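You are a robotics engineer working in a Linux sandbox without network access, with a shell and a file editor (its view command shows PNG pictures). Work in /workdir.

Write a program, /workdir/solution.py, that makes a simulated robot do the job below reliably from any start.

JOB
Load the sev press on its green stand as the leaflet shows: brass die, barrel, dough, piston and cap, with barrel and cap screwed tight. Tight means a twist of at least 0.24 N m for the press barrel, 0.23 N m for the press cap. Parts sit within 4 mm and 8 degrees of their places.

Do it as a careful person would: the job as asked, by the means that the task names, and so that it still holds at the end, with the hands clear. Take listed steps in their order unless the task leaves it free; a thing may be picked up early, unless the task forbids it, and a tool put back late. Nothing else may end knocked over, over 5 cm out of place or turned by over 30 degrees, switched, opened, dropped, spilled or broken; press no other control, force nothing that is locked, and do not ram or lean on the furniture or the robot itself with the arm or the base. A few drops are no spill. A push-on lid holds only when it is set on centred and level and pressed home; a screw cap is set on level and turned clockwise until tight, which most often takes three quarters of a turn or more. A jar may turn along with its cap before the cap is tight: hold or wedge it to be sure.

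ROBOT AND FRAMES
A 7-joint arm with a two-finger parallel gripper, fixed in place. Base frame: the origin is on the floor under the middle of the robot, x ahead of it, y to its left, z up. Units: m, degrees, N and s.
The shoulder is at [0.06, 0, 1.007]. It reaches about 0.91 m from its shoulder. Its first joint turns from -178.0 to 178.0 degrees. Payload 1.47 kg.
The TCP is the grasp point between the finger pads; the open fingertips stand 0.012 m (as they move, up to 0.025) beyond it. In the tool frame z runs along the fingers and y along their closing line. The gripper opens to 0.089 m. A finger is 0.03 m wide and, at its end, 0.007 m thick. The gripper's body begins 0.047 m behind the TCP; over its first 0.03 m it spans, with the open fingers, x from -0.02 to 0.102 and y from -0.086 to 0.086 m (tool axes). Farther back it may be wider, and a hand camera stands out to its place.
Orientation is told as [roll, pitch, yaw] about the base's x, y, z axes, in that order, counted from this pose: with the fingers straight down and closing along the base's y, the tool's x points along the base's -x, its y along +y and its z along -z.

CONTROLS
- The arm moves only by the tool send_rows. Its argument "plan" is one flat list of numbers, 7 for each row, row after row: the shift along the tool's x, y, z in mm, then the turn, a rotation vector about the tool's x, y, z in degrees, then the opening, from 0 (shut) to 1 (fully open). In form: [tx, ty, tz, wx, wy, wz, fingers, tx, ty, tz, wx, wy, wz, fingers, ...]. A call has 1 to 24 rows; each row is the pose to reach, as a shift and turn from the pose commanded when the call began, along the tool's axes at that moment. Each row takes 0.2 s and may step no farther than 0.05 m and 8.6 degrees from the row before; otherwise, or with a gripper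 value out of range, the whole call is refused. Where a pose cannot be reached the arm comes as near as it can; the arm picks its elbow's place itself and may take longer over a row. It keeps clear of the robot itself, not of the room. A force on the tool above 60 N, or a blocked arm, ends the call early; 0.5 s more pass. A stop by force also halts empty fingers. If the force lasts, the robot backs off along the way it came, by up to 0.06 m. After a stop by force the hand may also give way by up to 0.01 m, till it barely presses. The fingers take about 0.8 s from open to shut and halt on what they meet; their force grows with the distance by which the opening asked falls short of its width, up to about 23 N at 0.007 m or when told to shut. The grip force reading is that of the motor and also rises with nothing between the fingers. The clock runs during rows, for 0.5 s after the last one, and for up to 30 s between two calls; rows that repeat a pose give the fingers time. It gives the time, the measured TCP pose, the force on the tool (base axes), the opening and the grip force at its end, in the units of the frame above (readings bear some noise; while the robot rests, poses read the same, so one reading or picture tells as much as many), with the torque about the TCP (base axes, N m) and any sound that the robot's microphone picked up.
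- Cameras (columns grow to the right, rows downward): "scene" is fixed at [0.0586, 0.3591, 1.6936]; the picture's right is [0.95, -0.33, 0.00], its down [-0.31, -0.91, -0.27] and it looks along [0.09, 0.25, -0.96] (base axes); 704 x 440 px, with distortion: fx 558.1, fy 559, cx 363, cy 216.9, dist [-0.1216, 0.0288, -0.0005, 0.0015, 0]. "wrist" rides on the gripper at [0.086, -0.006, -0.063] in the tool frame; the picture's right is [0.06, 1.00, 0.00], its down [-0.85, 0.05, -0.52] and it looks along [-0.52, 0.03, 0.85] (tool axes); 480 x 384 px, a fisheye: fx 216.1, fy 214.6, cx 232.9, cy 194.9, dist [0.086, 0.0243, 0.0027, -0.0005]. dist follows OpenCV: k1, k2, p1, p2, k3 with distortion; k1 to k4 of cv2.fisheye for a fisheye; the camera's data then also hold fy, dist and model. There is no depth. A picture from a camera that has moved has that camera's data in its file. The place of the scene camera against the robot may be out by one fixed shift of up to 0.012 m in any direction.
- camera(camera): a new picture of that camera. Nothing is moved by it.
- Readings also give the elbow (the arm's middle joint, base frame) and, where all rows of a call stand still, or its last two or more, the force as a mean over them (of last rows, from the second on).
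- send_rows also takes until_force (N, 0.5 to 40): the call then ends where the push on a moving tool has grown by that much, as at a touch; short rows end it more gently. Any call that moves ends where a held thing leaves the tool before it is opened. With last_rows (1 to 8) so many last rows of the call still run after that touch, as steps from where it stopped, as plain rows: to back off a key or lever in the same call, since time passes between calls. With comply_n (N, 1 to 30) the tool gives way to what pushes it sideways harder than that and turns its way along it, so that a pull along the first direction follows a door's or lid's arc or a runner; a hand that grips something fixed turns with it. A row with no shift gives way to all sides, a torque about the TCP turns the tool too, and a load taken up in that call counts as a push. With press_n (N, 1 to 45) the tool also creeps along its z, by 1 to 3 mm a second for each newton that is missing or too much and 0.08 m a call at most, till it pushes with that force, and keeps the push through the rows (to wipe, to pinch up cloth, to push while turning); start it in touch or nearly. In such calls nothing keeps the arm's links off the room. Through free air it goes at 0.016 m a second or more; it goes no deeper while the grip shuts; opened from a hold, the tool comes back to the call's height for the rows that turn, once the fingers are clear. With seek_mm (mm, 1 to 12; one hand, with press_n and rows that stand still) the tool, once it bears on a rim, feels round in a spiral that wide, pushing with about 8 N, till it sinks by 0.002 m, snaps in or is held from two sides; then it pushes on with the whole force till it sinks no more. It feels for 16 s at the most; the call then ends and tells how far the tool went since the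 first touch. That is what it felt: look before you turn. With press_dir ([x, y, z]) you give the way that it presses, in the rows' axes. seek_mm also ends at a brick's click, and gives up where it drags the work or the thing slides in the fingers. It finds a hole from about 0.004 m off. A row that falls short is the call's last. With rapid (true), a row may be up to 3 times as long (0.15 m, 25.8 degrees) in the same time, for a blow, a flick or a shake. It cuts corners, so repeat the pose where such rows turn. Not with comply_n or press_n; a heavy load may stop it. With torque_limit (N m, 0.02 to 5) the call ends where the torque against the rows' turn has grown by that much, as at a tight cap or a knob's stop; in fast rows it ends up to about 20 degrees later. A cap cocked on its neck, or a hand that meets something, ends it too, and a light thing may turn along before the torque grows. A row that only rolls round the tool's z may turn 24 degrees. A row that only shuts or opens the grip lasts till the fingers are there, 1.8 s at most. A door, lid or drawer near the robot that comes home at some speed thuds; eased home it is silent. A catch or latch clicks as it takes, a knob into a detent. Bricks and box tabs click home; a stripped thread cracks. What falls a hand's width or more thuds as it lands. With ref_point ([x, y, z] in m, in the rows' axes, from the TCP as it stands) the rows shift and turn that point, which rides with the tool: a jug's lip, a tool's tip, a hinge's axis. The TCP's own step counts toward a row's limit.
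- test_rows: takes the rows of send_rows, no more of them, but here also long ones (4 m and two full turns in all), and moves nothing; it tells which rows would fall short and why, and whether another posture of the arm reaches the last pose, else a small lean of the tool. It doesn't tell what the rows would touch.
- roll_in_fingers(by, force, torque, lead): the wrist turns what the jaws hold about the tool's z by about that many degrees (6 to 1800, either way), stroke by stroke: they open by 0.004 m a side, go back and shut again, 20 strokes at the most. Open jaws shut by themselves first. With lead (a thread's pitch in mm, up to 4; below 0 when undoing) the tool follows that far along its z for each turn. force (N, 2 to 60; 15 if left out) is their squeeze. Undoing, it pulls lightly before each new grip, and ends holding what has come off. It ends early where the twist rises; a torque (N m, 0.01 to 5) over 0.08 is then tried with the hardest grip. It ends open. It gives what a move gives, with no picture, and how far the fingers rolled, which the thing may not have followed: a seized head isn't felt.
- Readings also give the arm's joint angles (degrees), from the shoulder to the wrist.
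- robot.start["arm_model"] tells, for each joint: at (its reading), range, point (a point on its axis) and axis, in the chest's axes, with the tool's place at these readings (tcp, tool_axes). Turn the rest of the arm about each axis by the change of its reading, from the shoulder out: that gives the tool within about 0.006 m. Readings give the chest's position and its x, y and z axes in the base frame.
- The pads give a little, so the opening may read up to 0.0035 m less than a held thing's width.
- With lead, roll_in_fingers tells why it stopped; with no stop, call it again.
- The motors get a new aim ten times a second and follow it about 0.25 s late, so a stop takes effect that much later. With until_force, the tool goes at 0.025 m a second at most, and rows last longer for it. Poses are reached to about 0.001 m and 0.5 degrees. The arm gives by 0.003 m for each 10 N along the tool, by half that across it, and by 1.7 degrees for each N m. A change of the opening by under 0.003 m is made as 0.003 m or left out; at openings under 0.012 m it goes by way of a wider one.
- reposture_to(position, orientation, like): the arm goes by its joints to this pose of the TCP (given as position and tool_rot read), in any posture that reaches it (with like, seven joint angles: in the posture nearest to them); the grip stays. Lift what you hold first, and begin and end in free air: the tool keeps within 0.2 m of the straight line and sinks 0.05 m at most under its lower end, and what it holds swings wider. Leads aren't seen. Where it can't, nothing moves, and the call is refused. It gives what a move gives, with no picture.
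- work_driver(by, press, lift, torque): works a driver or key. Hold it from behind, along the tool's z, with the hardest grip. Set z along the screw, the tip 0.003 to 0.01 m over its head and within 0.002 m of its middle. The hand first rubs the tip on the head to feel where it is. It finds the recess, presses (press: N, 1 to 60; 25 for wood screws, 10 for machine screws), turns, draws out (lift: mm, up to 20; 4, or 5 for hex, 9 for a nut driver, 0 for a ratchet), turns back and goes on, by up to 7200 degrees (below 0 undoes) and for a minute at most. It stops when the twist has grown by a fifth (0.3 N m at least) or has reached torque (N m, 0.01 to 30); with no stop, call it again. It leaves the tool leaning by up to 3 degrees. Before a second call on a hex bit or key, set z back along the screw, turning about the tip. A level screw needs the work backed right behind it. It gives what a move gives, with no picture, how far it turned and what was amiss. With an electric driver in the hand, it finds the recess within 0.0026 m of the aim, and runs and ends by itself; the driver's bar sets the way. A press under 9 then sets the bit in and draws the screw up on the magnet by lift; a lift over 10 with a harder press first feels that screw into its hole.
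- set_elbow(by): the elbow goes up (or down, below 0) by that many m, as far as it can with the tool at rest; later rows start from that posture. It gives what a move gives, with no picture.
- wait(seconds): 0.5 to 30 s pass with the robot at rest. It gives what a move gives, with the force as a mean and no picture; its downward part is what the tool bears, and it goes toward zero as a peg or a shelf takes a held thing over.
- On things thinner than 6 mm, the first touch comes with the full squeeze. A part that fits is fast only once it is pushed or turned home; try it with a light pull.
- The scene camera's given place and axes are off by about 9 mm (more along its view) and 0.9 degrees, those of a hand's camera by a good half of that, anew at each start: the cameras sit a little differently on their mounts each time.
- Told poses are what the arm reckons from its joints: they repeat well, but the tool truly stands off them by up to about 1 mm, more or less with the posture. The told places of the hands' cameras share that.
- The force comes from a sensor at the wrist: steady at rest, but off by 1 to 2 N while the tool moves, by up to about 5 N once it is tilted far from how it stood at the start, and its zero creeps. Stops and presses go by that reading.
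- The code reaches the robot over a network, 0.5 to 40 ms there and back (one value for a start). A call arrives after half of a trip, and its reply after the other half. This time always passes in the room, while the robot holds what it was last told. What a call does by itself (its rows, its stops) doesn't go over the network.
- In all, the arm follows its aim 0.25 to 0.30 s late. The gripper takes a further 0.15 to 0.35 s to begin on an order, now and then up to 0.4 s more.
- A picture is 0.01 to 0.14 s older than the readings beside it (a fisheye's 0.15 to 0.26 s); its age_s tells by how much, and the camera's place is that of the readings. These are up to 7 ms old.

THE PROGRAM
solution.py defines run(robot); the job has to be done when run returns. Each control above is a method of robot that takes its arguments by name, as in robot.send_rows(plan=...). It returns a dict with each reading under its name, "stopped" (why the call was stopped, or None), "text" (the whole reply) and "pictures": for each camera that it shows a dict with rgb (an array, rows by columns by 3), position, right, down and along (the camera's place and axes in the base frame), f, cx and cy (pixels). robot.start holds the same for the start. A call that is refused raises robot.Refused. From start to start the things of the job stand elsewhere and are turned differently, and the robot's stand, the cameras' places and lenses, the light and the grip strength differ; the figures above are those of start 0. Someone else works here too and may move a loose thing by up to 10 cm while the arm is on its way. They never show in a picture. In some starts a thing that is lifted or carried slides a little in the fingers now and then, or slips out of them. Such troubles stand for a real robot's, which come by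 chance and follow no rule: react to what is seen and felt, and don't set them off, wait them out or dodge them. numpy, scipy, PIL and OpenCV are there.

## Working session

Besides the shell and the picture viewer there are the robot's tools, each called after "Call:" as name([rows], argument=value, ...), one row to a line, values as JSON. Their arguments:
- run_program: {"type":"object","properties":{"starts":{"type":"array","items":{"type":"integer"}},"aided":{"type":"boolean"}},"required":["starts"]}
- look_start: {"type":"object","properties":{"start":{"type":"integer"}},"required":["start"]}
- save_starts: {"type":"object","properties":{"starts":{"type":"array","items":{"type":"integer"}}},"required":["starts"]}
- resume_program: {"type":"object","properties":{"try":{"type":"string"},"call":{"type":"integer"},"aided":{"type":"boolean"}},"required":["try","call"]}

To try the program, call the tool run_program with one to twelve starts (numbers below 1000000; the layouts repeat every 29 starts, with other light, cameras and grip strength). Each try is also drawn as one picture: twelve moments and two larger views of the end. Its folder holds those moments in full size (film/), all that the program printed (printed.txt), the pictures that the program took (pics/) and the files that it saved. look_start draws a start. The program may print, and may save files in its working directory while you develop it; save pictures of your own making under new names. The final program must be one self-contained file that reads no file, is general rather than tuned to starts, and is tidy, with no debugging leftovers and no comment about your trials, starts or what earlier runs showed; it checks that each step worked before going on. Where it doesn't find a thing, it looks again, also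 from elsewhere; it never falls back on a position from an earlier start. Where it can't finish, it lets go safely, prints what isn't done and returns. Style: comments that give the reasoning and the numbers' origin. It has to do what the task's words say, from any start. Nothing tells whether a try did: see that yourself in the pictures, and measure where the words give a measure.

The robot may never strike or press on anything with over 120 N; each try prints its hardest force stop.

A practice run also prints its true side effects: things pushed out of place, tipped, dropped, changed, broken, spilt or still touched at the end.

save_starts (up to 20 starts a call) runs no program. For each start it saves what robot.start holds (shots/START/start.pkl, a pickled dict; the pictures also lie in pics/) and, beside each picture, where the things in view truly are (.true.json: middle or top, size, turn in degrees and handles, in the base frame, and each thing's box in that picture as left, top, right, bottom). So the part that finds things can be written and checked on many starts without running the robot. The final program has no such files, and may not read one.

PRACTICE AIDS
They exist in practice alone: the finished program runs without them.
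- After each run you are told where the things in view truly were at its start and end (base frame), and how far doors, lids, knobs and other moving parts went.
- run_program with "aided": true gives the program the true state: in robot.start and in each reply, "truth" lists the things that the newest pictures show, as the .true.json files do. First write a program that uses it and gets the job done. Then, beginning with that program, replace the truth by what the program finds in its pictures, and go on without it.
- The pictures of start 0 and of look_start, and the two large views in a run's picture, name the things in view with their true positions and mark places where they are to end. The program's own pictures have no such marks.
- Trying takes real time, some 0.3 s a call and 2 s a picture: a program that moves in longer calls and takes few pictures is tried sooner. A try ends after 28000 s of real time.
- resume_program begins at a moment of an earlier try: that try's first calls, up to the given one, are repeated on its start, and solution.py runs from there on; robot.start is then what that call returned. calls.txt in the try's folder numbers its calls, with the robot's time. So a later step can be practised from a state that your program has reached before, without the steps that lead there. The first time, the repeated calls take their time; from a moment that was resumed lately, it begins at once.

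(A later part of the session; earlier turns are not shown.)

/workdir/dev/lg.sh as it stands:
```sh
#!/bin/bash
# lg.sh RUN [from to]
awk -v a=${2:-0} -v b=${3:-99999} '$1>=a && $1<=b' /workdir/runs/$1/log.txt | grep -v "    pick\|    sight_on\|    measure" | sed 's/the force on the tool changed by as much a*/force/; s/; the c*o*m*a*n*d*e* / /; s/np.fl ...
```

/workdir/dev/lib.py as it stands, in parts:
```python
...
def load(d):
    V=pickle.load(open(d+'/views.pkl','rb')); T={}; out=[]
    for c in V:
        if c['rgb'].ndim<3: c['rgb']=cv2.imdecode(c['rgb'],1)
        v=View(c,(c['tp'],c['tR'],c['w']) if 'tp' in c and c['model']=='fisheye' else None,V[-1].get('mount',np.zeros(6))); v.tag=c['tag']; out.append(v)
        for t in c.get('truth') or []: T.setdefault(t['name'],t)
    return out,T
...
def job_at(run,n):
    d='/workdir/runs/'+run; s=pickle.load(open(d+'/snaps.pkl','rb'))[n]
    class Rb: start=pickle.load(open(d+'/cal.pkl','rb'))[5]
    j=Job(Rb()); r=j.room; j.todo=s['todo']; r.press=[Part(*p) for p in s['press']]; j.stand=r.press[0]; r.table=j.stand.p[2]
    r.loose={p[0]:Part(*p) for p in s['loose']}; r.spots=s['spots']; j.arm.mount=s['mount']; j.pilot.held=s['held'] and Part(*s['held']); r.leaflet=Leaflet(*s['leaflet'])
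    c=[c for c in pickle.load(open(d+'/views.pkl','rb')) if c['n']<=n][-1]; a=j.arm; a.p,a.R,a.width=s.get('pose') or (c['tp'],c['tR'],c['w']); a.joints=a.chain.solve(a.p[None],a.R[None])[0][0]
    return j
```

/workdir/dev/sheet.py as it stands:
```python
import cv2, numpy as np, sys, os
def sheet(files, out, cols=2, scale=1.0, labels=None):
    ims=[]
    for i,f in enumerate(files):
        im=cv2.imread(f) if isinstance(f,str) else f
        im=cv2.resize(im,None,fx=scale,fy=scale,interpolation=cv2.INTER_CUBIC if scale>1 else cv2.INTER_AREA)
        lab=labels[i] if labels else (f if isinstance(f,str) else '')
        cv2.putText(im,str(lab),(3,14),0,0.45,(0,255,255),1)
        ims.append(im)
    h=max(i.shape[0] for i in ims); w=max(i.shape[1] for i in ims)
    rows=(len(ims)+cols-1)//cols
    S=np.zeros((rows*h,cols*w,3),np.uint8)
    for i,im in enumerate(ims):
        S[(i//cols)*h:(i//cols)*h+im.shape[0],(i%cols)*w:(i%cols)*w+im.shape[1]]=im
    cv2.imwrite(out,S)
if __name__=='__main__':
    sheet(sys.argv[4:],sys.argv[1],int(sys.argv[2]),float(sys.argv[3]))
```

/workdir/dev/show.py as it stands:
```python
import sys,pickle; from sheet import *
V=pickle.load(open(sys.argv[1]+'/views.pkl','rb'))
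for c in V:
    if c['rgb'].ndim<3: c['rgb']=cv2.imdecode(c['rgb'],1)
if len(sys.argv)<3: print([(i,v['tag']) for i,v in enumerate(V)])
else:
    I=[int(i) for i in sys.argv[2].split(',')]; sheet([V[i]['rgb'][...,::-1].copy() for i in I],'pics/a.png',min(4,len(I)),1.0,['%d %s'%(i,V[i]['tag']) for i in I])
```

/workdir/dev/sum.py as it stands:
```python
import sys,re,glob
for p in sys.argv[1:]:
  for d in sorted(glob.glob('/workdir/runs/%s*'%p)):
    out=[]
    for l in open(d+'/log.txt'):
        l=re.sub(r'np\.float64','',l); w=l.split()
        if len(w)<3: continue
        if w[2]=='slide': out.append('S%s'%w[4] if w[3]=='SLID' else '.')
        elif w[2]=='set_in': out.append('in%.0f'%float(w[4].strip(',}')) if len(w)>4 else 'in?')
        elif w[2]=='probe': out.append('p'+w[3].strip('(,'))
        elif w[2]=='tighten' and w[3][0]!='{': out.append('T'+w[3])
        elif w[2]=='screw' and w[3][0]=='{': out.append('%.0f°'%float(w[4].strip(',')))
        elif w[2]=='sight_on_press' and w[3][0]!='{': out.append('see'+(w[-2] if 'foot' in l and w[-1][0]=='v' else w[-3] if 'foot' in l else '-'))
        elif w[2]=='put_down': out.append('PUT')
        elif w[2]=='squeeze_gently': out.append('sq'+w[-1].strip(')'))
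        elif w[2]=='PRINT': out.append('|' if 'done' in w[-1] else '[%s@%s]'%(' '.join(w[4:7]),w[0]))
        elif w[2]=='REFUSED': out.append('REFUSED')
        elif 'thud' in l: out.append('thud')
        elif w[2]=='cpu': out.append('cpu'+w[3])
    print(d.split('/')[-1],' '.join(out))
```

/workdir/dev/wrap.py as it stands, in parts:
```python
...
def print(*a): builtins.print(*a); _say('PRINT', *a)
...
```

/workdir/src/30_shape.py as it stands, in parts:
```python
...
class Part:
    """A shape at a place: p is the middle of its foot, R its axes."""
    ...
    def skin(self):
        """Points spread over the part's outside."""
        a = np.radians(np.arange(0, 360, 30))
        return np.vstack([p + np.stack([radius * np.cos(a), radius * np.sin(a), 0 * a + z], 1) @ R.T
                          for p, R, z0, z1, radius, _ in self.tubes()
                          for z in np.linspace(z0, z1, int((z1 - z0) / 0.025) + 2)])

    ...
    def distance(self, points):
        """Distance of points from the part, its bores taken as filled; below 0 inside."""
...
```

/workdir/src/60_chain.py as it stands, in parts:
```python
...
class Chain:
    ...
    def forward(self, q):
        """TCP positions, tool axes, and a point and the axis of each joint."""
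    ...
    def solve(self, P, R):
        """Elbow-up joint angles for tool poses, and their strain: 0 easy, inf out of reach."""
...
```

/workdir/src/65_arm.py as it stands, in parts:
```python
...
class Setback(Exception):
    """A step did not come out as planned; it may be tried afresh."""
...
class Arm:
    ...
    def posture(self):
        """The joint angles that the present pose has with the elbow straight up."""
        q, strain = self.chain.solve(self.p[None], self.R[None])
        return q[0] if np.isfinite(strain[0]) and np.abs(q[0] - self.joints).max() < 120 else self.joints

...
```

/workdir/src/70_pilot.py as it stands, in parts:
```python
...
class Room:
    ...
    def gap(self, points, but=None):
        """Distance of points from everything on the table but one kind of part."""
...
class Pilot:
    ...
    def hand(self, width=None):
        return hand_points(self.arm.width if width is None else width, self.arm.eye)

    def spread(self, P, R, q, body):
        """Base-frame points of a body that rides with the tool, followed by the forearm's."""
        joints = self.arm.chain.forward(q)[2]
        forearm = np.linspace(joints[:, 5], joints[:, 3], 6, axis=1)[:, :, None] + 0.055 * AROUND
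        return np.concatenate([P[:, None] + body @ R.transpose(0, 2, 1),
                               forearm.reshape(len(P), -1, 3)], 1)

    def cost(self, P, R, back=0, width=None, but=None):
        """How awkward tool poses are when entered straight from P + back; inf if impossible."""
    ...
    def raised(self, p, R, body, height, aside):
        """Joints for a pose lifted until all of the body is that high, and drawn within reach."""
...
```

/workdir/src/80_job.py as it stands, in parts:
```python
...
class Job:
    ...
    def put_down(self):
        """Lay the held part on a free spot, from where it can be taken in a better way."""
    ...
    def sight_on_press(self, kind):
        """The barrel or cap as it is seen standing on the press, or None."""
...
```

Call:
run_program(starts=[28,12,18,30,32,33,35,37,38,39], aided=true)

```text
start 28: the program ran to its end; ended at 777 s after 446 calls; force stops 0; side effects: none; picture: runs/029_start28/film.png
truly, at the start (base frame, m): brass sev die middle [0.039, 0.708, 0.768], turned 74.0 degrees; gram flour dough middle [0.14, 0.574, 0.779], turned -120.0 degrees; press piston middle [0.415, 0.571, 0.762], turned 101.0 degrees; press barrel middle [0.13, 0.661, 0.772], turned 124.0 degrees; press cap middle [0.066, 0.536, 0.765], turned -142.0 degrees; steel gathiya die middle [-0.007, 0.625, 0.768], turned 63.0 degrees; die rest middle [0.014, 0.665, 0.757], turned -27.0 degrees
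truly, at the end (base frame, m): press barrel middle [0.224, 0.65, 0.866], turned -107.0 degrees; press cap middle [0.224, 0.65, 0.948], turned 124.0 degrees; dough saucer middle [0.202, 0.508, 0.751], turned 25.0 degrees; steel gathiya die middle [-0.007, 0.625, 0.768], turned 63.0 degrees
truly, parts that move: teal mailer right inner wall turns from 90 (shut) to 0 (open) degrees: 0 at the start, 0 to 0 on the way, 0 at the end; teal mailer right wall top turns from 90 (shut) to 0 (open) degrees: 0 at the start, 0 to 0 on the way, 0 at the end; teal mailer right outer wall turns from 90 (shut) to 0 (open) degrees: -0 at the start, -0 to -0 on the way, -0 at the end; teal mailer right back ear turns from 90 (shut) to 0 (open) degrees: 0 at the start, 0 to 0 on the way, 0 at the end; teal mailer right lid wing turns from 90 (shut) to 0 (open) degrees: 0 at the start, 0 to 0 on the way, 0 at the end; teal mailer right front ear turns from 90 (shut) to 0 (open) degrees: -0 at the start, -0 to -0 on the way, -0 at the end
die: done
barrel: done
dough: done
piston: done
cap: the arm fell short
cap: done

start 12: the program ran to its end; ended at 179 s after 106 calls; force stops 0; side effects: sev barrel is still touched; picture: runs/029_start12/film.png
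truly, at the start (base frame, m): brass sev die middle [0.216, 0.681, 0.775], turned -140.0 degrees; gram flour dough middle [0.329, 0.523, 0.787], turned 6.0 degrees; press piston middle [0.037, 0.661, 0.77], turned 34.0 degrees; press barrel middle [0.192, 0.443, 0.78], turned 32.0 degrees; press cap middle [0.182, 0.54, 0.773], turned -68.0 degrees; steel gathiya die middle [0.156, 0.624, 0.775], turned 43.0 degrees; die rest middle [0.188, 0.654, 0.764], turned -47.0 degrees; dough saucer middle [0.346, 0.405, 0.758], turned 91.0 degrees
truly, at the end (base frame, m): brass sev die middle [0.319, 0.622, 0.826], turned -139.0 degrees; gram flour dough middle [0.329, 0.523, 0.787], turned 6.0 degrees; press piston middle [0.037, 0.661, 0.77], turned 34.0 degrees; press barrel middle [0.223, 0.386, 1.107], turned -85.0 degrees; press cap middle [0.13, 0.545, 0.773], turned -68.0 degrees; dough saucer middle [0.346, 0.405, 0.758], turned 91.0 degrees; steel gathiya die middle [0.156, 0.624, 0.775], turned 43.0 degrees; die rest middle [0.188, 0.654, 0.764], turned -47.0 degrees
truly, parts that move: teal mailer right lid wing turns from 90 (shut) to 0 (open) degrees: 0 at the start, 0 to 0 on the way, 0 at the end; teal mailer tuck flap turns from 90 (shut) to 0 (open) degrees: -0 at the start, -0 to -0 on the way, -0 at the end; teal mailer right back ear turns from 90 (shut) to 0 (open) degrees: 0 at the start, 0 to 0 on the way, 0 at the end; teal mailer lid turns from 90 (shut) to 0 (open) degrees: -0 at the start, -0 to -0 on the way, -0 at the end
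die: done
barrel: no clear way was found
barrel: no clear way was found
barrel: no clear way was found
barrel: no clear way was found
barrel: no clear way was found
Stopped at the barrel: no clear way was found. Not done: barrel, dough, piston, cap.

start 18: the program ran to its end; ended at 827 s after 589 calls; force stops 0; side effects: none; picture: runs/029_start18/film.png
truly, at the start (base frame, m): brass sev die middle [0.482, 0.299, 0.76], turned -3.0 degrees; gram flour dough middle [0.627, 0.36, 0.772], turned 123.0 degrees; press piston middle [0.675, 0.292, 0.754], turned -96.0 degrees; press barrel middle [0.591, 0.1, 0.765], turned 111.0 degrees; press cap middle [0.611, 0.496, 0.757], turned 115.0 degrees; steel gathiya die middle [0.393, 0.311, 0.76], turned -6.0 degrees; die rest middle [0.436, 0.307, 0.748], turned -96.0 degrees; dough saucer middle [0.467, 0.171, 0.741], turned -28.0 degrees
truly, at the end (base frame, m): brass sev die middle [0.577, 0.254, 0.813], turned -3.0 degrees; gram flour dough middle [0.627, 0.36, 0.772], turned 123.0 degrees; press piston middle [0.675, 0.292, 0.754], turned -96.0 degrees; press barrel middle [0.578, 0.252, 0.874], turned -61.0 degrees; press cap middle [0.611, 0.496, 0.757], turned 115.0 degrees; steel gathiya die middle [0.393, 0.311, 0.76], turned -6.0 degrees; die rest middle [0.436, 0.307, 0.748], turned -96.0 degrees; dough saucer middle [0.467, 0.171, 0.741], turned -28.0 degrees
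truly, parts that move: teal mailer right inner wall turns from 90 (shut) to 0 (open) degrees: 0 at the start, 0 to 0 on the way, 0 at the end; teal mailer right wall top turns from 90 (shut) to 0 (open) degrees: 0 at the start, 0 to 0 on the way, 0 at the end; teal mailer right front ear turns from 90 (shut) to 0 (open) degrees: -0 at the start, -0 to -0 on the way, -0 at the end; teal mailer right outer wall turns from 90 (shut) to 0 (open) degrees: -0 at the start, -0 to -0 on the way, -0 at the end; teal mailer front wall turns from 90 (shut) to 0 (open) degrees: 0 at the start, 0 to 0 on the way, 0 at the end; teal mailer right back ear turns from 90 (shut) to 0 (open) degrees: 0 at the start, 0 to 0 on the way, 0 at the end; teal mailer right lid wing turns from 90 (shut) to 0 (open) degrees: 0 at the start, 0 to 0 on the way, 0 at the end; teal mailer back wall turns from 90 (shut) to 0 (open) degrees: -0 at the start, -0 to -0 on the way, -0 at the end
die: done
barrel: it was not found
barrel: it was not found
barrel: it was not found
barrel: it was not found
barrel: it was not found
Stopped at the barrel: it was not found. Not done: barrel, dough, piston, cap.

start 30: the program ran to its end; ended at 582 s after 335 calls; force stops 0; side effects: none; picture: runs/029_start30/film.png
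truly, at the start (base frame, m): brass sev die middle [0.337, 0.567, 0.769], turned -140.0 degrees; gram flour dough middle [0.175, 0.622, 0.78], turned 167.0 degrees; press piston middle [0.37, 0.411, 0.762], turned -169.0 degrees; press barrel middle [0.552, 0.378, 0.773], turned 6.0 degrees; press cap middle [0.475, 0.447, 0.768], turned -143.0 degrees
truly, at the end (base frame, m): press barrel middle [0.432, 0.536, 0.872], turned -113.0 degrees; press cap middle [0.432, 0.536, 0.959], turned -83.0 degrees; steel gathiya die middle [0.267, 0.499, 0.769], turned 44.0 degrees; dough saucer middle [0.43, 0.317, 0.75], turned 74.0 degrees; die rest middle [0.3, 0.532, 0.756], turned -46.0 degrees
truly, parts that move: teal mailer right lid wing turns from 90 (shut) to 0 (open) degrees: 0 at the start, 0 to 0 on the way, 0 at the end; teal mailer right inner wall turns from 90 (shut) to 0 (open) degrees: 0 at the start, 0 to 0 on the way, 0 at the end; teal mailer right back ear turns from 90 (shut) to 0 (open) degrees: 0 at the start, 0 to 0 on the way, 0 at the end; teal mailer right wall top turns from 90 (shut) to 0 (open) degrees: 0 at the start, 0 to 0 on the way, 0 at the end; teal mailer right outer wall turns from 90 (shut) to 0 (open) degrees: -0 at the start, -0 to -0 on the way, -0 at the end; teal mailer right front ear turns from 90 (shut) to 0 (open) degrees: -0 at the start, -0 to -0 on the way, -0 at the end
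die: done
barrel: done
dough: done
piston: done
cap: done

start 32: the program ran to its end; ended at 739 s after 432 calls; force stops 0; side effects: none; picture: runs/029_start32/film.png
truly, at the start (base frame, m): brass sev die middle [0.276, 0.459, 0.777], turned -127.0 degrees; gram flour dough middle [0.446, 0.471, 0.787], turned -104.0 degrees; press piston middle [0.466, 0.298, 0.769], turned 96.0 degrees; press barrel middle [0.532, 0.413, 0.78], turned -94.0 degrees; press cap middle [0.383, 0.556, 0.773], turned 24.0 degrees; dough saucer middle [0.362, 0.172, 0.758], turned 55.0 degrees
truly, at the end (base frame, m): press cap middle [0.376, 0.425, 0.968], turned -88.0 degrees; steel gathiya die middle [0.197, 0.417, 0.777], turned 25.0 degrees; die rest middle [0.236, 0.435, 0.765], turned -65.0 degrees; dough saucer middle [0.362, 0.172, 0.758], turned 55.0 degrees
truly, parts that move: teal mailer right inner wall turns from 90 (shut) to 0 (open) degrees: 0 at the start, 0 to 0 on the way, 0 at the end; teal mailer right wall top turns from 90 (shut) to 0 (open) degrees: 0 at the start, 0 to 0 on the way, 0 at the end; teal mailer right outer wall turns from 90 (shut) to 0 (open) degrees: -0 at the start, -0 to -0 on the way, -0 at the end; teal mailer right back ear turns from 90 (shut) to 0 (open) degrees: 0 at the start, 0 to 0 on the way, 0 at the end; teal mailer right front ear turns from 90 (shut) to 0 (open) degrees: -0 at the start, -0 to -0 on the way, -0 at the end; teal mailer right lid wing turns from 90 (shut) to 0 (open) degrees: 0 at the start, 0 to 0 on the way, 0 at the end
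die: done
barrel: done
dough: done
piston: it slipped out of the fingers
piston: done
cap: done

start 33: the program ran to its end; ended at 552 s after 295 calls; force stops 0; side effects: none; picture: runs/029_start33/film.png
truly, at the start (base frame, m): brass sev die middle [0.74, 0.128, 0.77], turned -157.0 degrees; gram flour dough middle [0.394, -0.087, 0.78], turned 76.0 degrees; press piston middle [0.492, 0.052, 0.762], turned 77.0 degrees; press barrel middle [0.596, -0.113, 0.773], turned -120.0 degrees; press cap middle [0.716, -0.014, 0.765], turned 124.0 degrees; dough saucer middle [0.494, -0.092, 0.75], turned 6.0 degrees; steel gathiya die middle [0.652, 0.146, 0.77], turned -14.0 degrees
truly, at the end (base frame, m): press piston middle [0.633, 0.049, 0.908], turned 78.0 degrees; press barrel middle [0.634, 0.05, 0.875], turned -23.0 degrees; press cap middle [0.779, 0.014, 0.765], turned 141.0 degrees; dough saucer middle [0.494, -0.092, 0.75], turned 6.0 degrees; steel gathiya die middle [0.652, 0.146, 0.77], turned -14.0 degrees; die rest middle [0.694, 0.135, 0.757], turned -104.0 degrees
truly, parts that move: teal mailer right lid wing turns from 90 (shut) to 0 (open) degrees: 0 at the start, 0 to 0 on the way, 0 at the end; teal mailer tuck flap turns from 90 (shut) to 0 (open) degrees: -0 at the start, -0 to -0 on the way, -0 at the end
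die: done
barrel: done
dough: done
piston: done
cap: it slipped out of the fingers
cap: no clear way was found
cap: no clear way was found
cap: no clear way was found
cap: no clear way was found
cap: no clear way was found
Stopped at the cap: no clear way was found. Not done: cap.

start 35: the program ran to its end; ended at 664 s after 387 calls; force stops 0; side effects: none; picture: runs/029_start35/film.png
truly, at the start (base frame, m): brass sev die middle [0.289, 0.705, 0.776], turned 65.0 degrees; gram flour dough middle [0.384, 0.621, 0.786], turned 166.0 degrees; press piston middle [0.411, 0.462, 0.768], turned -55.0 degrees; press barrel middle [0.598, 0.465, 0.779], turned 79.0 degrees; press cap middle [0.31, 0.516, 0.771], turned 159.0 degrees; dough saucer middle [0.445, 0.328, 0.757], turned 77.0 degrees
truly, at the end (base frame, m): press barrel middle [0.434, 0.55, 0.877], turned -28.0 degrees; press cap middle [0.434, 0.55, 0.963], turned -108.0 degrees; dough saucer middle [0.445, 0.328, 0.757], turned 77.0 degrees; steel gathiya die middle [0.232, 0.636, 0.776], turned 52.0 degrees
truly, parts that move: teal mailer right lid wing turns from 90 (shut) to 0 (open) degrees: 0 at the start, 0 to 0 on the way, 0 at the end; teal mailer tuck flap turns from 90 (shut) to 0 (open) degrees: -0 at the start, -0 to -0 on the way, -0 at the end; teal mailer lid turns from 90 (shut) to 0 (open) degrees: -0 at the start, -0 to -0 on the way, -0 at the end; teal mailer right back ear turns from 90 (shut) to 0 (open) degrees: 0 at the start, 0 to 0 on the way, 0 at the end; teal mailer back wall turns from 90 (shut) to 0 (open) degrees: -0 at the start, -0 to -0 on the way, -0 at the end; teal mailer right inner wall turns from 90 (shut) to 0 (open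) degrees: 0 at the start, 0 to 0 on the way, 0 at the end; teal mailer right wall top turns from 90 (shut) to 0 (open) degrees: 0 at the start, 0 to 0 on the way, 0 at the end; teal mailer right outer wall turns from 90 (shut) to 0 (open) degrees: -0 at the start, -0 to -0 on the way, -0 at the end
die: it slipped out of the fingers
die: done
barrel: done
dough: done
piston: done
cap: done

start 37: the program ran to its end; ended at 782 s after 430 calls; force stops 0; side effects: none; picture: runs/029_start37/film.png
truly, at the start (base frame, m): brass sev die middle [0.185, 0.737, 0.766], turned 68.0 degrees; gram flour dough middle [0.439, 0.471, 0.776], turned -176.0 degrees; press piston middle [0.15, 0.373, 0.759], turned 37.0 degrees; press barrel middle [0.315, 0.652, 0.769], turned 121.0 degrees; press cap middle [0.212, 0.52, 0.762], turned 0.0 degrees; dough saucer middle [0.239, 0.352, 0.748], turned 23.0 degrees; steel gathiya die middle [0.175, 0.642, 0.766], turned 83.0 degrees; die rest middle [0.181, 0.689, 0.754], turned -7.0 degrees
truly, at the end (base frame, m): press barrel middle [0.293, 0.554, 0.865], turned 159.0 degrees; press cap middle [0.293, 0.554, 0.949], turned 102.0 degrees; dough saucer middle [0.239, 0.352, 0.748], turned 23.0 degrees; steel gathiya die middle [0.175, 0.642, 0.766], turned 83.0 degrees
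truly, parts that move: teal mailer right front ear turns from 90 (shut) to 0 (open) degrees: -0 at the start, -0 to -0 on the way, -0 at the end; teal mailer right inner wall turns from 90 (shut) to 0 (open) degrees: 0 at the start, 0 to 0 on the way, 0 at the end; teal mailer right wall top turns from 90 (shut) to 0 (open) degrees: 0 at the start, 0 to 0 on the way, 0 at the end; teal mailer right outer wall turns from 90 (shut) to 0 (open) degrees: -0 at the start, -0 to -0 on the way, -0 at the end; teal mailer front wall turns from 90 (shut) to 0 (open) degrees: 0 at the start, 0 to 0 on the way, 0 at the end; teal mailer right back ear turns from 90 (shut) to 0 (open) degrees: 0 at the start, 0 to 0 on the way, 0 at the end
die: done
barrel: no clear way was found
barrel: done
dough: done
piston: the fingers missed it
piston: done
cap: done

start 38: the program ran to its end; ended at 707 s after 392 calls; force stops 0; side effects: none; picture: runs/029_start38/film.png
truly, at the start (base frame, m): brass sev die middle [0.089, 0.711, 0.759], turned -112.0 degrees; gram flour dough middle [0.294, 0.547, 0.768], turned -141.0 degrees; press piston middle [0.36, 0.591, 0.751], turned -143.0 degrees; press barrel middle [0.242, 0.715, 0.761], turned 7.0 degrees; press cap middle [0.118, 0.511, 0.754], turned -154.0 degrees; dough saucer middle [0.253, 0.396, 0.74], turned 88.0 degrees
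truly, at the end (base frame, m): press barrel middle [0.256, 0.617, 0.853], turned -117.0 degrees; press cap middle [0.256, 0.617, 0.935], turned 138.0 degrees; dough saucer middle [0.253, 0.396, 0.74], turned 88.0 degrees; steel gathiya die middle [0.046, 0.632, 0.759], turned 60.0 degrees
truly, parts that move: teal mailer right inner wall turns from 90 (shut) to 0 (open) degrees: 0 at the start, 0 to 0 on the way, 0 at the end; teal mailer right front ear turns from 90 (shut) to 0 (open) degrees: -0 at the start, -0 to -0 on the way, -0 at the end; teal mailer right wall top turns from 90 (shut) to 0 (open) degrees: 0 at the start, 0 to 0 on the way, 0 at the end; teal mailer right outer wall turns from 90 (shut) to 0 (open) degrees: -0 at the start, -0 to -0 on the way, -0 at the end
die: done
barrel: no clear way was found
barrel: done
dough: done
piston: done
cap: done

start 39: the program ran to its end; ended at 607 s after 339 calls; force stops 0; side effects: none; picture: runs/029_start39/film.png
truly, at the start (base frame, m): 
truly, at the end (base frame, m): 
truly, parts that move: teal mailer right inner wall turns from 90 (shut) to 0 (open) degrees: 0 at the start, 0 to 0 on the way, 0 at the end; teal mailer right wall top turns from 90 (shut) to 0 (open) degrees: 0 at the start, 0 to 0 on the way, 0 at the end; teal mailer right back ear turns from 90 (shut) to 0 (open) degrees: 0 at the start, 0 to 0 on the way, 0 at the end; teal mailer right lid wing turns from 90 (shut) to 0 (open) degrees: 0 at the start, 0 to 0 on the way, 0 at the end
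die: done
barrel: done
dough: done
piston: done
cap: done
```

```bash
cd /workdir && python dev/sum.py 029; dev/lg.sh 029_start12 84 110 | cut -c1-200 | uniq | head -12; echo; dev/lg.sh 029_start18 84 150 | cut -c1-170; echo; dev/lg.sh 029_start33 235 285 | cut -c1-170 | head -16; echo; dev/lg.sh 029_start28 | grep -B7 -A3 "fell short" | cut -c1-250
```

```text
029_start12 p82.2 . in84 p73.9 | . [no clear way@103] [no clear way@103] [no clear way@103] [no clear way@103] [no clear way@103] [at the barrel:@103] cpu24
029_start18 p81.9 . in83 p74.0 | . . in80 in76 see- [it was not@214] [it was not@301] [it was not@392] [it was not@485] [it was not@585] [at the barrel:@585] cpu214
029_start28 p80.6 . in84 p73.9 | S2.5 . in80 see75.0 p173.8 . in82 see81.7 p180.6 T0.64 796° p173.9 | sq3.6 . in130 p139.9 | . in160 p170.3 | . . in171 see169.4 T0.43 [the arm fell@419] see163.4 T0.39 2° see163.3 | cpu45
029_start30 p81.7 . in84 p73.8 | . in81 see79.7 p179.2 T1.04 654° p174.0 | sq3.9 . in127 p138.3 | . in159 p170.8 | . in168 see168.3 T0.62 629° see163.1 | cpu28
029_start32 p80.7 . in84 p73.6 | . in83 see81.9 p181.5 T0.56 850° p174.5 | sq2.9 S5.2 . in122 p139.8 | thud [it slipped out@252] pNone . in160 p171.3 | . . S1.6 . in171 see171.3 T0.46 827° see163.3 | cpu43
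029_start33 p82.5 . in84 p73.9 | . . in82 in74 see80.9 p181.2 T0.53 862° p174.0 | sq2.6 . in127 p140.0 | . in160 p169.8 | [it slipped out@285] [no clear way@286] [no clear way@287] [no clear way@288] [no clear way@289] [no clear way@290] [at the cap:@290] cpu49
029_start35 p81.3 [it slipped out@60] S2.2 . in85 p73.9 | . in80 see79.8 p179.4 T0.37 689° p174.0 | sq5.2 . in130 p138.9 | . in162 p170.2 | . in169 see168.0 T0.4 644° see162.8 | cpu42
029_start37 p80.7 . in87 p73.9 | . [no clear way@103] PUT . in82 see81.5 p181.1 T0.44 861° p174.0 | sq2.5 . in127 p139.4 | [the fingers missed@276] . in159 p170.5 | . in170 see169.5 T0.41 835° see163.3 | cpu42
029_start38 p80.6 . in87 p73.7 | [no clear way@96] PUT . in82 see79.8 p180.5 T0.57 792° p174.0 | sq3.2 S2.0 . in128 p138.7 | . in160 p170.1 | . in170 see169.3 T0.39 770° see162.3 | cpu34
029_start39 p82.0 . in85 p73.8 | . in82 see79.9 p180.9 T0.45 824° p173.9 | sq3.7 . in130 p139.2 | . in161 p170.6 | . in169 see170.7 T0.4 803° see163.5 | cpu29
 84 133 locate barrel [0.192 0.442 0.78 ] tilt 90 err [ 0.5 -0.5 -0. ]/90 sup 0.85 v16 
 84 133 choose_grip cost 0.31 slant 90 lean 0 cam 1.00 open 0.064 
 95 154 pick w 0.0516 27.6 v18 0.72 0.72 
 99 162 slide same barrel [0.319 0.622 0.911] tilt 0 err [-0.2 -0.3 0.5]/180 w 0.0516 27.3 v19 0.69 
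101 168 stop row 20: force [0.3237, 0.6174, 0.8791] F [-0.8, 0.0, 0.3] Tz -0.08 w 0.0516 27.2 
102 170 stop row 4: force [0.3236, 0.6175, 0.879] F [-1.0, 0.3, 1.0] Tz -0.07 w 0.0516 28.4 
103 172 PRINT barrel: no clear way was found
103 172 PRINT Stopped at the barrel: no clear way was found. Not done: barrel, dough, piston, cap.
106 179 cpu 24 pics 21

 91 145 pick w 0.0549 27.4 v18 0.74 0.74 
 95 152 slide same barrel [0.578 0.253 0.901] tilt 0 err [ 0.8 -0.7 1.5]/180 w 0.0549 28.0 v19 0.72 
 98 159 stop row 18: force [0.5744, 0.2588, 0.8701] F [0.4, 0.0, 0.3] Tz -0.05 w 0.0549 28.1 
 99 160 stop row 4: force [0.5744, 0.2588, 0.87] F [0.5, 0.2, 0.6] Tz -0.04 w 0.0549 27.4 
107 176 slide same barrel [0.577 0.254 0.901] tilt 0 err [-0.7 0.5 -1.4]/0 w 0.0549 28.0 v20 0.77 
110 183 stop row 13: force [0.5801, 0.248, 0.8736] F [-0.2, -0.1, 0.1] Tz -0.06 w 0.0542 27.3 
111 184 stop row 4: force [0.5801, 0.248, 0.8736] F [-0.3, -0.1, 0.3] Tz -0.07 w 0.0542 27.5 
113 189 set_in {'foot': 80.048, 'along': 0, 'across': 0}
113 189 set_in {'foot': 75.961, 'along': 0, 'across': 0}
120 201 sight_on_press None v22 
135 213 take_stock steel die [0.393 0.31 0.759] 1; dough [0.628 0.358 0.77 ] 1; piston [0.675 0.289 0.753] 1; cap [0.613 0.495 0.753] 106 spots 38 (7s
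150 230 take_stock steel die [0.394 0.31 0.76 ] 2; dough [0.628 0.357 0.772] 1; piston [0.675 0.29 0.754] 1; cap [0.613 0.494 0.756] 106 spots 31 (7s)

238 430 locate piston [0.492 0.051 0.762] tilt 0 err [ 0.2 -0.9 0.4]/0 sup 0.78 v29 
238 430 choose_grip cost 0.16 slant 0 lean 0 cam -0.00 open 0.029 
247 447 pick w 0.0163 27.6 v31 0.57 0.57 
250 452 slide same piston [0.635 0.05 0.967] tilt 0 err [-0.4 -0. -0.1]/0 w 0.0163 28.2 v32 0.59 
255 464 set_in {'foot': 159.632, 'along': 0, 'across': 0}
262 475 stop row 13: force [0.6341, 0.0492, 0.9483] F [-0.3, -0.4, 0.6] Tz -0.02 w 0.0 20.3 
263 477 stop row 6: force [0.6344, 0.0493, 0.9472] F [-0.4, -0.3, 0.7] Tz -0.02 w 0.0 19.9 
266 482 probe (169.8, 164.8) 
266 482 PRINT piston: done
273 491 locate cap [ 0.716 -0.014 0.765] tilt 110 err [-0. -0. 0.]/106 sup 0.58 v34 
273 491 choose_grip cost 0.56 slant 110 lean 0 cam -0.94 open 0.023 
283 513 pick w 0.0099 28.2 v36 0.68 0.64 
285 515 stop row 5: the held thing left the tool [0.7254, -0.0126, 0.9097] F [-0.6, -0.2, -0.3] Tz -0.02 w 0.0 21.6 
285 515 PRINT cap: it slipped out of the fingers

369 629 sight_on_press cap [0.225 0.65 0.954] tilt 0 err [ 0.5 -0.6 0.2]/0 foot 169.4 v54 
405 722 stop row 5: the torque grew by the amount asked [0.2233, 0.6507, 1.0036] F [-0.9, -0.4, 0.2] Tz -0.05 w 0.0132 27.9 
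416 734 tighten {'twists': [-0.05, 0.08, 0.12, 0.21, 0.25, 0.29, 0.3, 0.32, 0.34, 0.38, 0.42], 'zero': -0.01}
416 734 tighten 0.43 
417 736 stop ['row 3 (row 3: the arm is stretched; short by 0.013 m and 0.0 degrees)'] [0.2227, 0.6487, 1.0256] F [-0.8, -0.4, 0.5] Tz -0.01 w 0.0884 
418 737 stop ['row 1 (row 1: the arm is stretched; short by 0.005 m and 0.0 degrees)'] [0.2224, 0.6483, 1.027] F [-0.5, -0.6, 0.3] Tz -0.01 w 0.0884 0
419 738 stop ['row 1 (row 1: the arm is stretched; short by 0.009 m and 0.0 degrees)'] [0.2222, 0.6478, 1.0297] F [-0.4, -0.4, 0.2] Tz -0.01 w 0.0884 
419 738 PRINT cap: the arm fell short
426 746 sight_on_press cap [0.224 0.651 0.949] tilt 0 err [-0.3 0.6 0.6]/0 foot 163.4 v56 
432 757 stop row 3: the torque grew by the amount asked [0.2259, 0.6479, 1.0042] F [-0.6, -1.5, 0.6] Tz -0.43 w 0.0132 27.8 
435 761 tighten {'twists': [-0.435, 0.35, 0.361], 'zero': -0.042}
```

```bash
cd /workdir && cat > dev/t39.py <<'E'
from lib import *
import lib
def dbg(j,p,R):
    pl=j.pilot; arm=j.arm; chain=arm.chain
    body = np.vstack([pl.hand()] + ([pl.held.skin()] if pl.held else []))
    start, goal = arm.posture(), chain.solve(p[None], R[None])[0][0]; print('start',start.round(),'goal',goal.round())
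    for height in (0,0.16,0.22,0.27,0.33):
        stops = [pl.raised(*pose, body, height, 0) for pose in ((arm.p, arm.R), (p, R)) if height]; stops = [start, *stops, goal]
        q = np.vstack([np.linspace(a, b, int(np.abs(b - a).max() / 2) + 2) for a, b in zip(stops, stops[1:])])
        P, axes = chain.forward(q)[:2]; pts = pl.spread(P, axes, q, body)
        g=j.room.gap(pts).min(1); l=j.room.leaflet.distance(pts).min(1); z=pts[...,2].min(1)-j.room.table
        print(height,'gap',(1000*g[np.linspace(0,len(g)-1,12).astype(int)]).round(),'min',round(1000*g.min()),'leaf',round(1000*l.min()),'z',(1000*z[np.linspace(0,len(g)-1,6).astype(int)]).round())
def tr(P,R,cost,back=0):
    print('finite',np.isfinite(cost).sum(),len(cost)); i=cost.argmin(); dbg(j,(P+back)[i],R[i]); raise Setback('x')
j=job_at('029_start12',103); j.pilot.travel=tr; j.taken=Part(*pickle.load(open('runs/029_start12/snaps.pkl','rb'))[103]['taken'])
try: j.put_down()
except Setback: pass
sn=pickle.load(open('runs/029_start33/snaps.pkl','rb')); n=max(sn); print(n,sn[n]['at'])
j=job_at('029_start33',n); j.pilot.travel=tr
try: j.sight_on_press('cap')
except Setback: pass
E
python dev/t39.py; python dev/show.py runs/029_start18 21,22
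```

```text
finite 0 451
start [  46.   51.    0.   84.   92.   88. -135.] goal [ 83. 108.   0.  36.  -0. 168.  -7.]
0 gap [ 25.   8.  -5.  -9. -13. -10.  -5.   2.  -6.  18.  11.  30.] min -19 leaf 17 z [  99.   28.  -42. -110. -193. -242.]
0.16 gap [25. 30. 30. 30. 30. 30. 30. 30. -5.  1.  4. 30.] min -7 leaf 47 z [  99.  123.  111.  160.  -90. -242.]
0.22 gap [25. 30. 30. 30. 30. 30. 30. 30. 16. -3.  4. 30.] min -6 leaf 47 z [  99.  189.  170.  216.  -52. -242.]
0.27 gap [25. 30. 30. 30. 30. 30. 30. 30. 30.  2. -0. 30.] min -4 leaf 47 z [  99.  247.  219.  260.   -1. -242.]
0.33 gap [ 25.  30.  30.  30.  30.  30.  -2. -12.  -2.   6.  14.  30.] min -19 leaf 47 z [  99.  330.  144.    4. -145. -242.]
290 screwed_on
finite 166 180
start [ -1.  43.   0.  65.   0.  72. 144.] goal [  5.  27.   0.  59.  -0.  94. 140.]
0 gap [17.  6. -1. -1.  1. -3. -4. -5.  4. 19. 30. 30.] min -5 leaf 122 z [152. 184. 216. 263. 294. 338.]
0.16 gap [17. 13. 13. -2.  1. -5. -5.  1. 17. 30. 30. 30.] min -6 leaf 122 z [152. 177. 227. 276. 323. 338.]
0.22 gap [17. 10.  1. -3.  5.  5. -1. -4. 20. 30. 30. 30.] min -4 leaf 122 z [152. 186. 220. 266. 310. 338.]
0.27 gap [17.  8. -4. -4. 10. 10. 11.  8. 29. 30. 30. 30.] min -4 leaf 122 z [152. 191. 244. 270. 316. 338.]
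0.33 gap [17. -3. -5. 10. 11. 22. 30. 30. 30. 30. 30. 30.] min -5 leaf 122 z [152. 217. 280. 330. 336. 338.]
```

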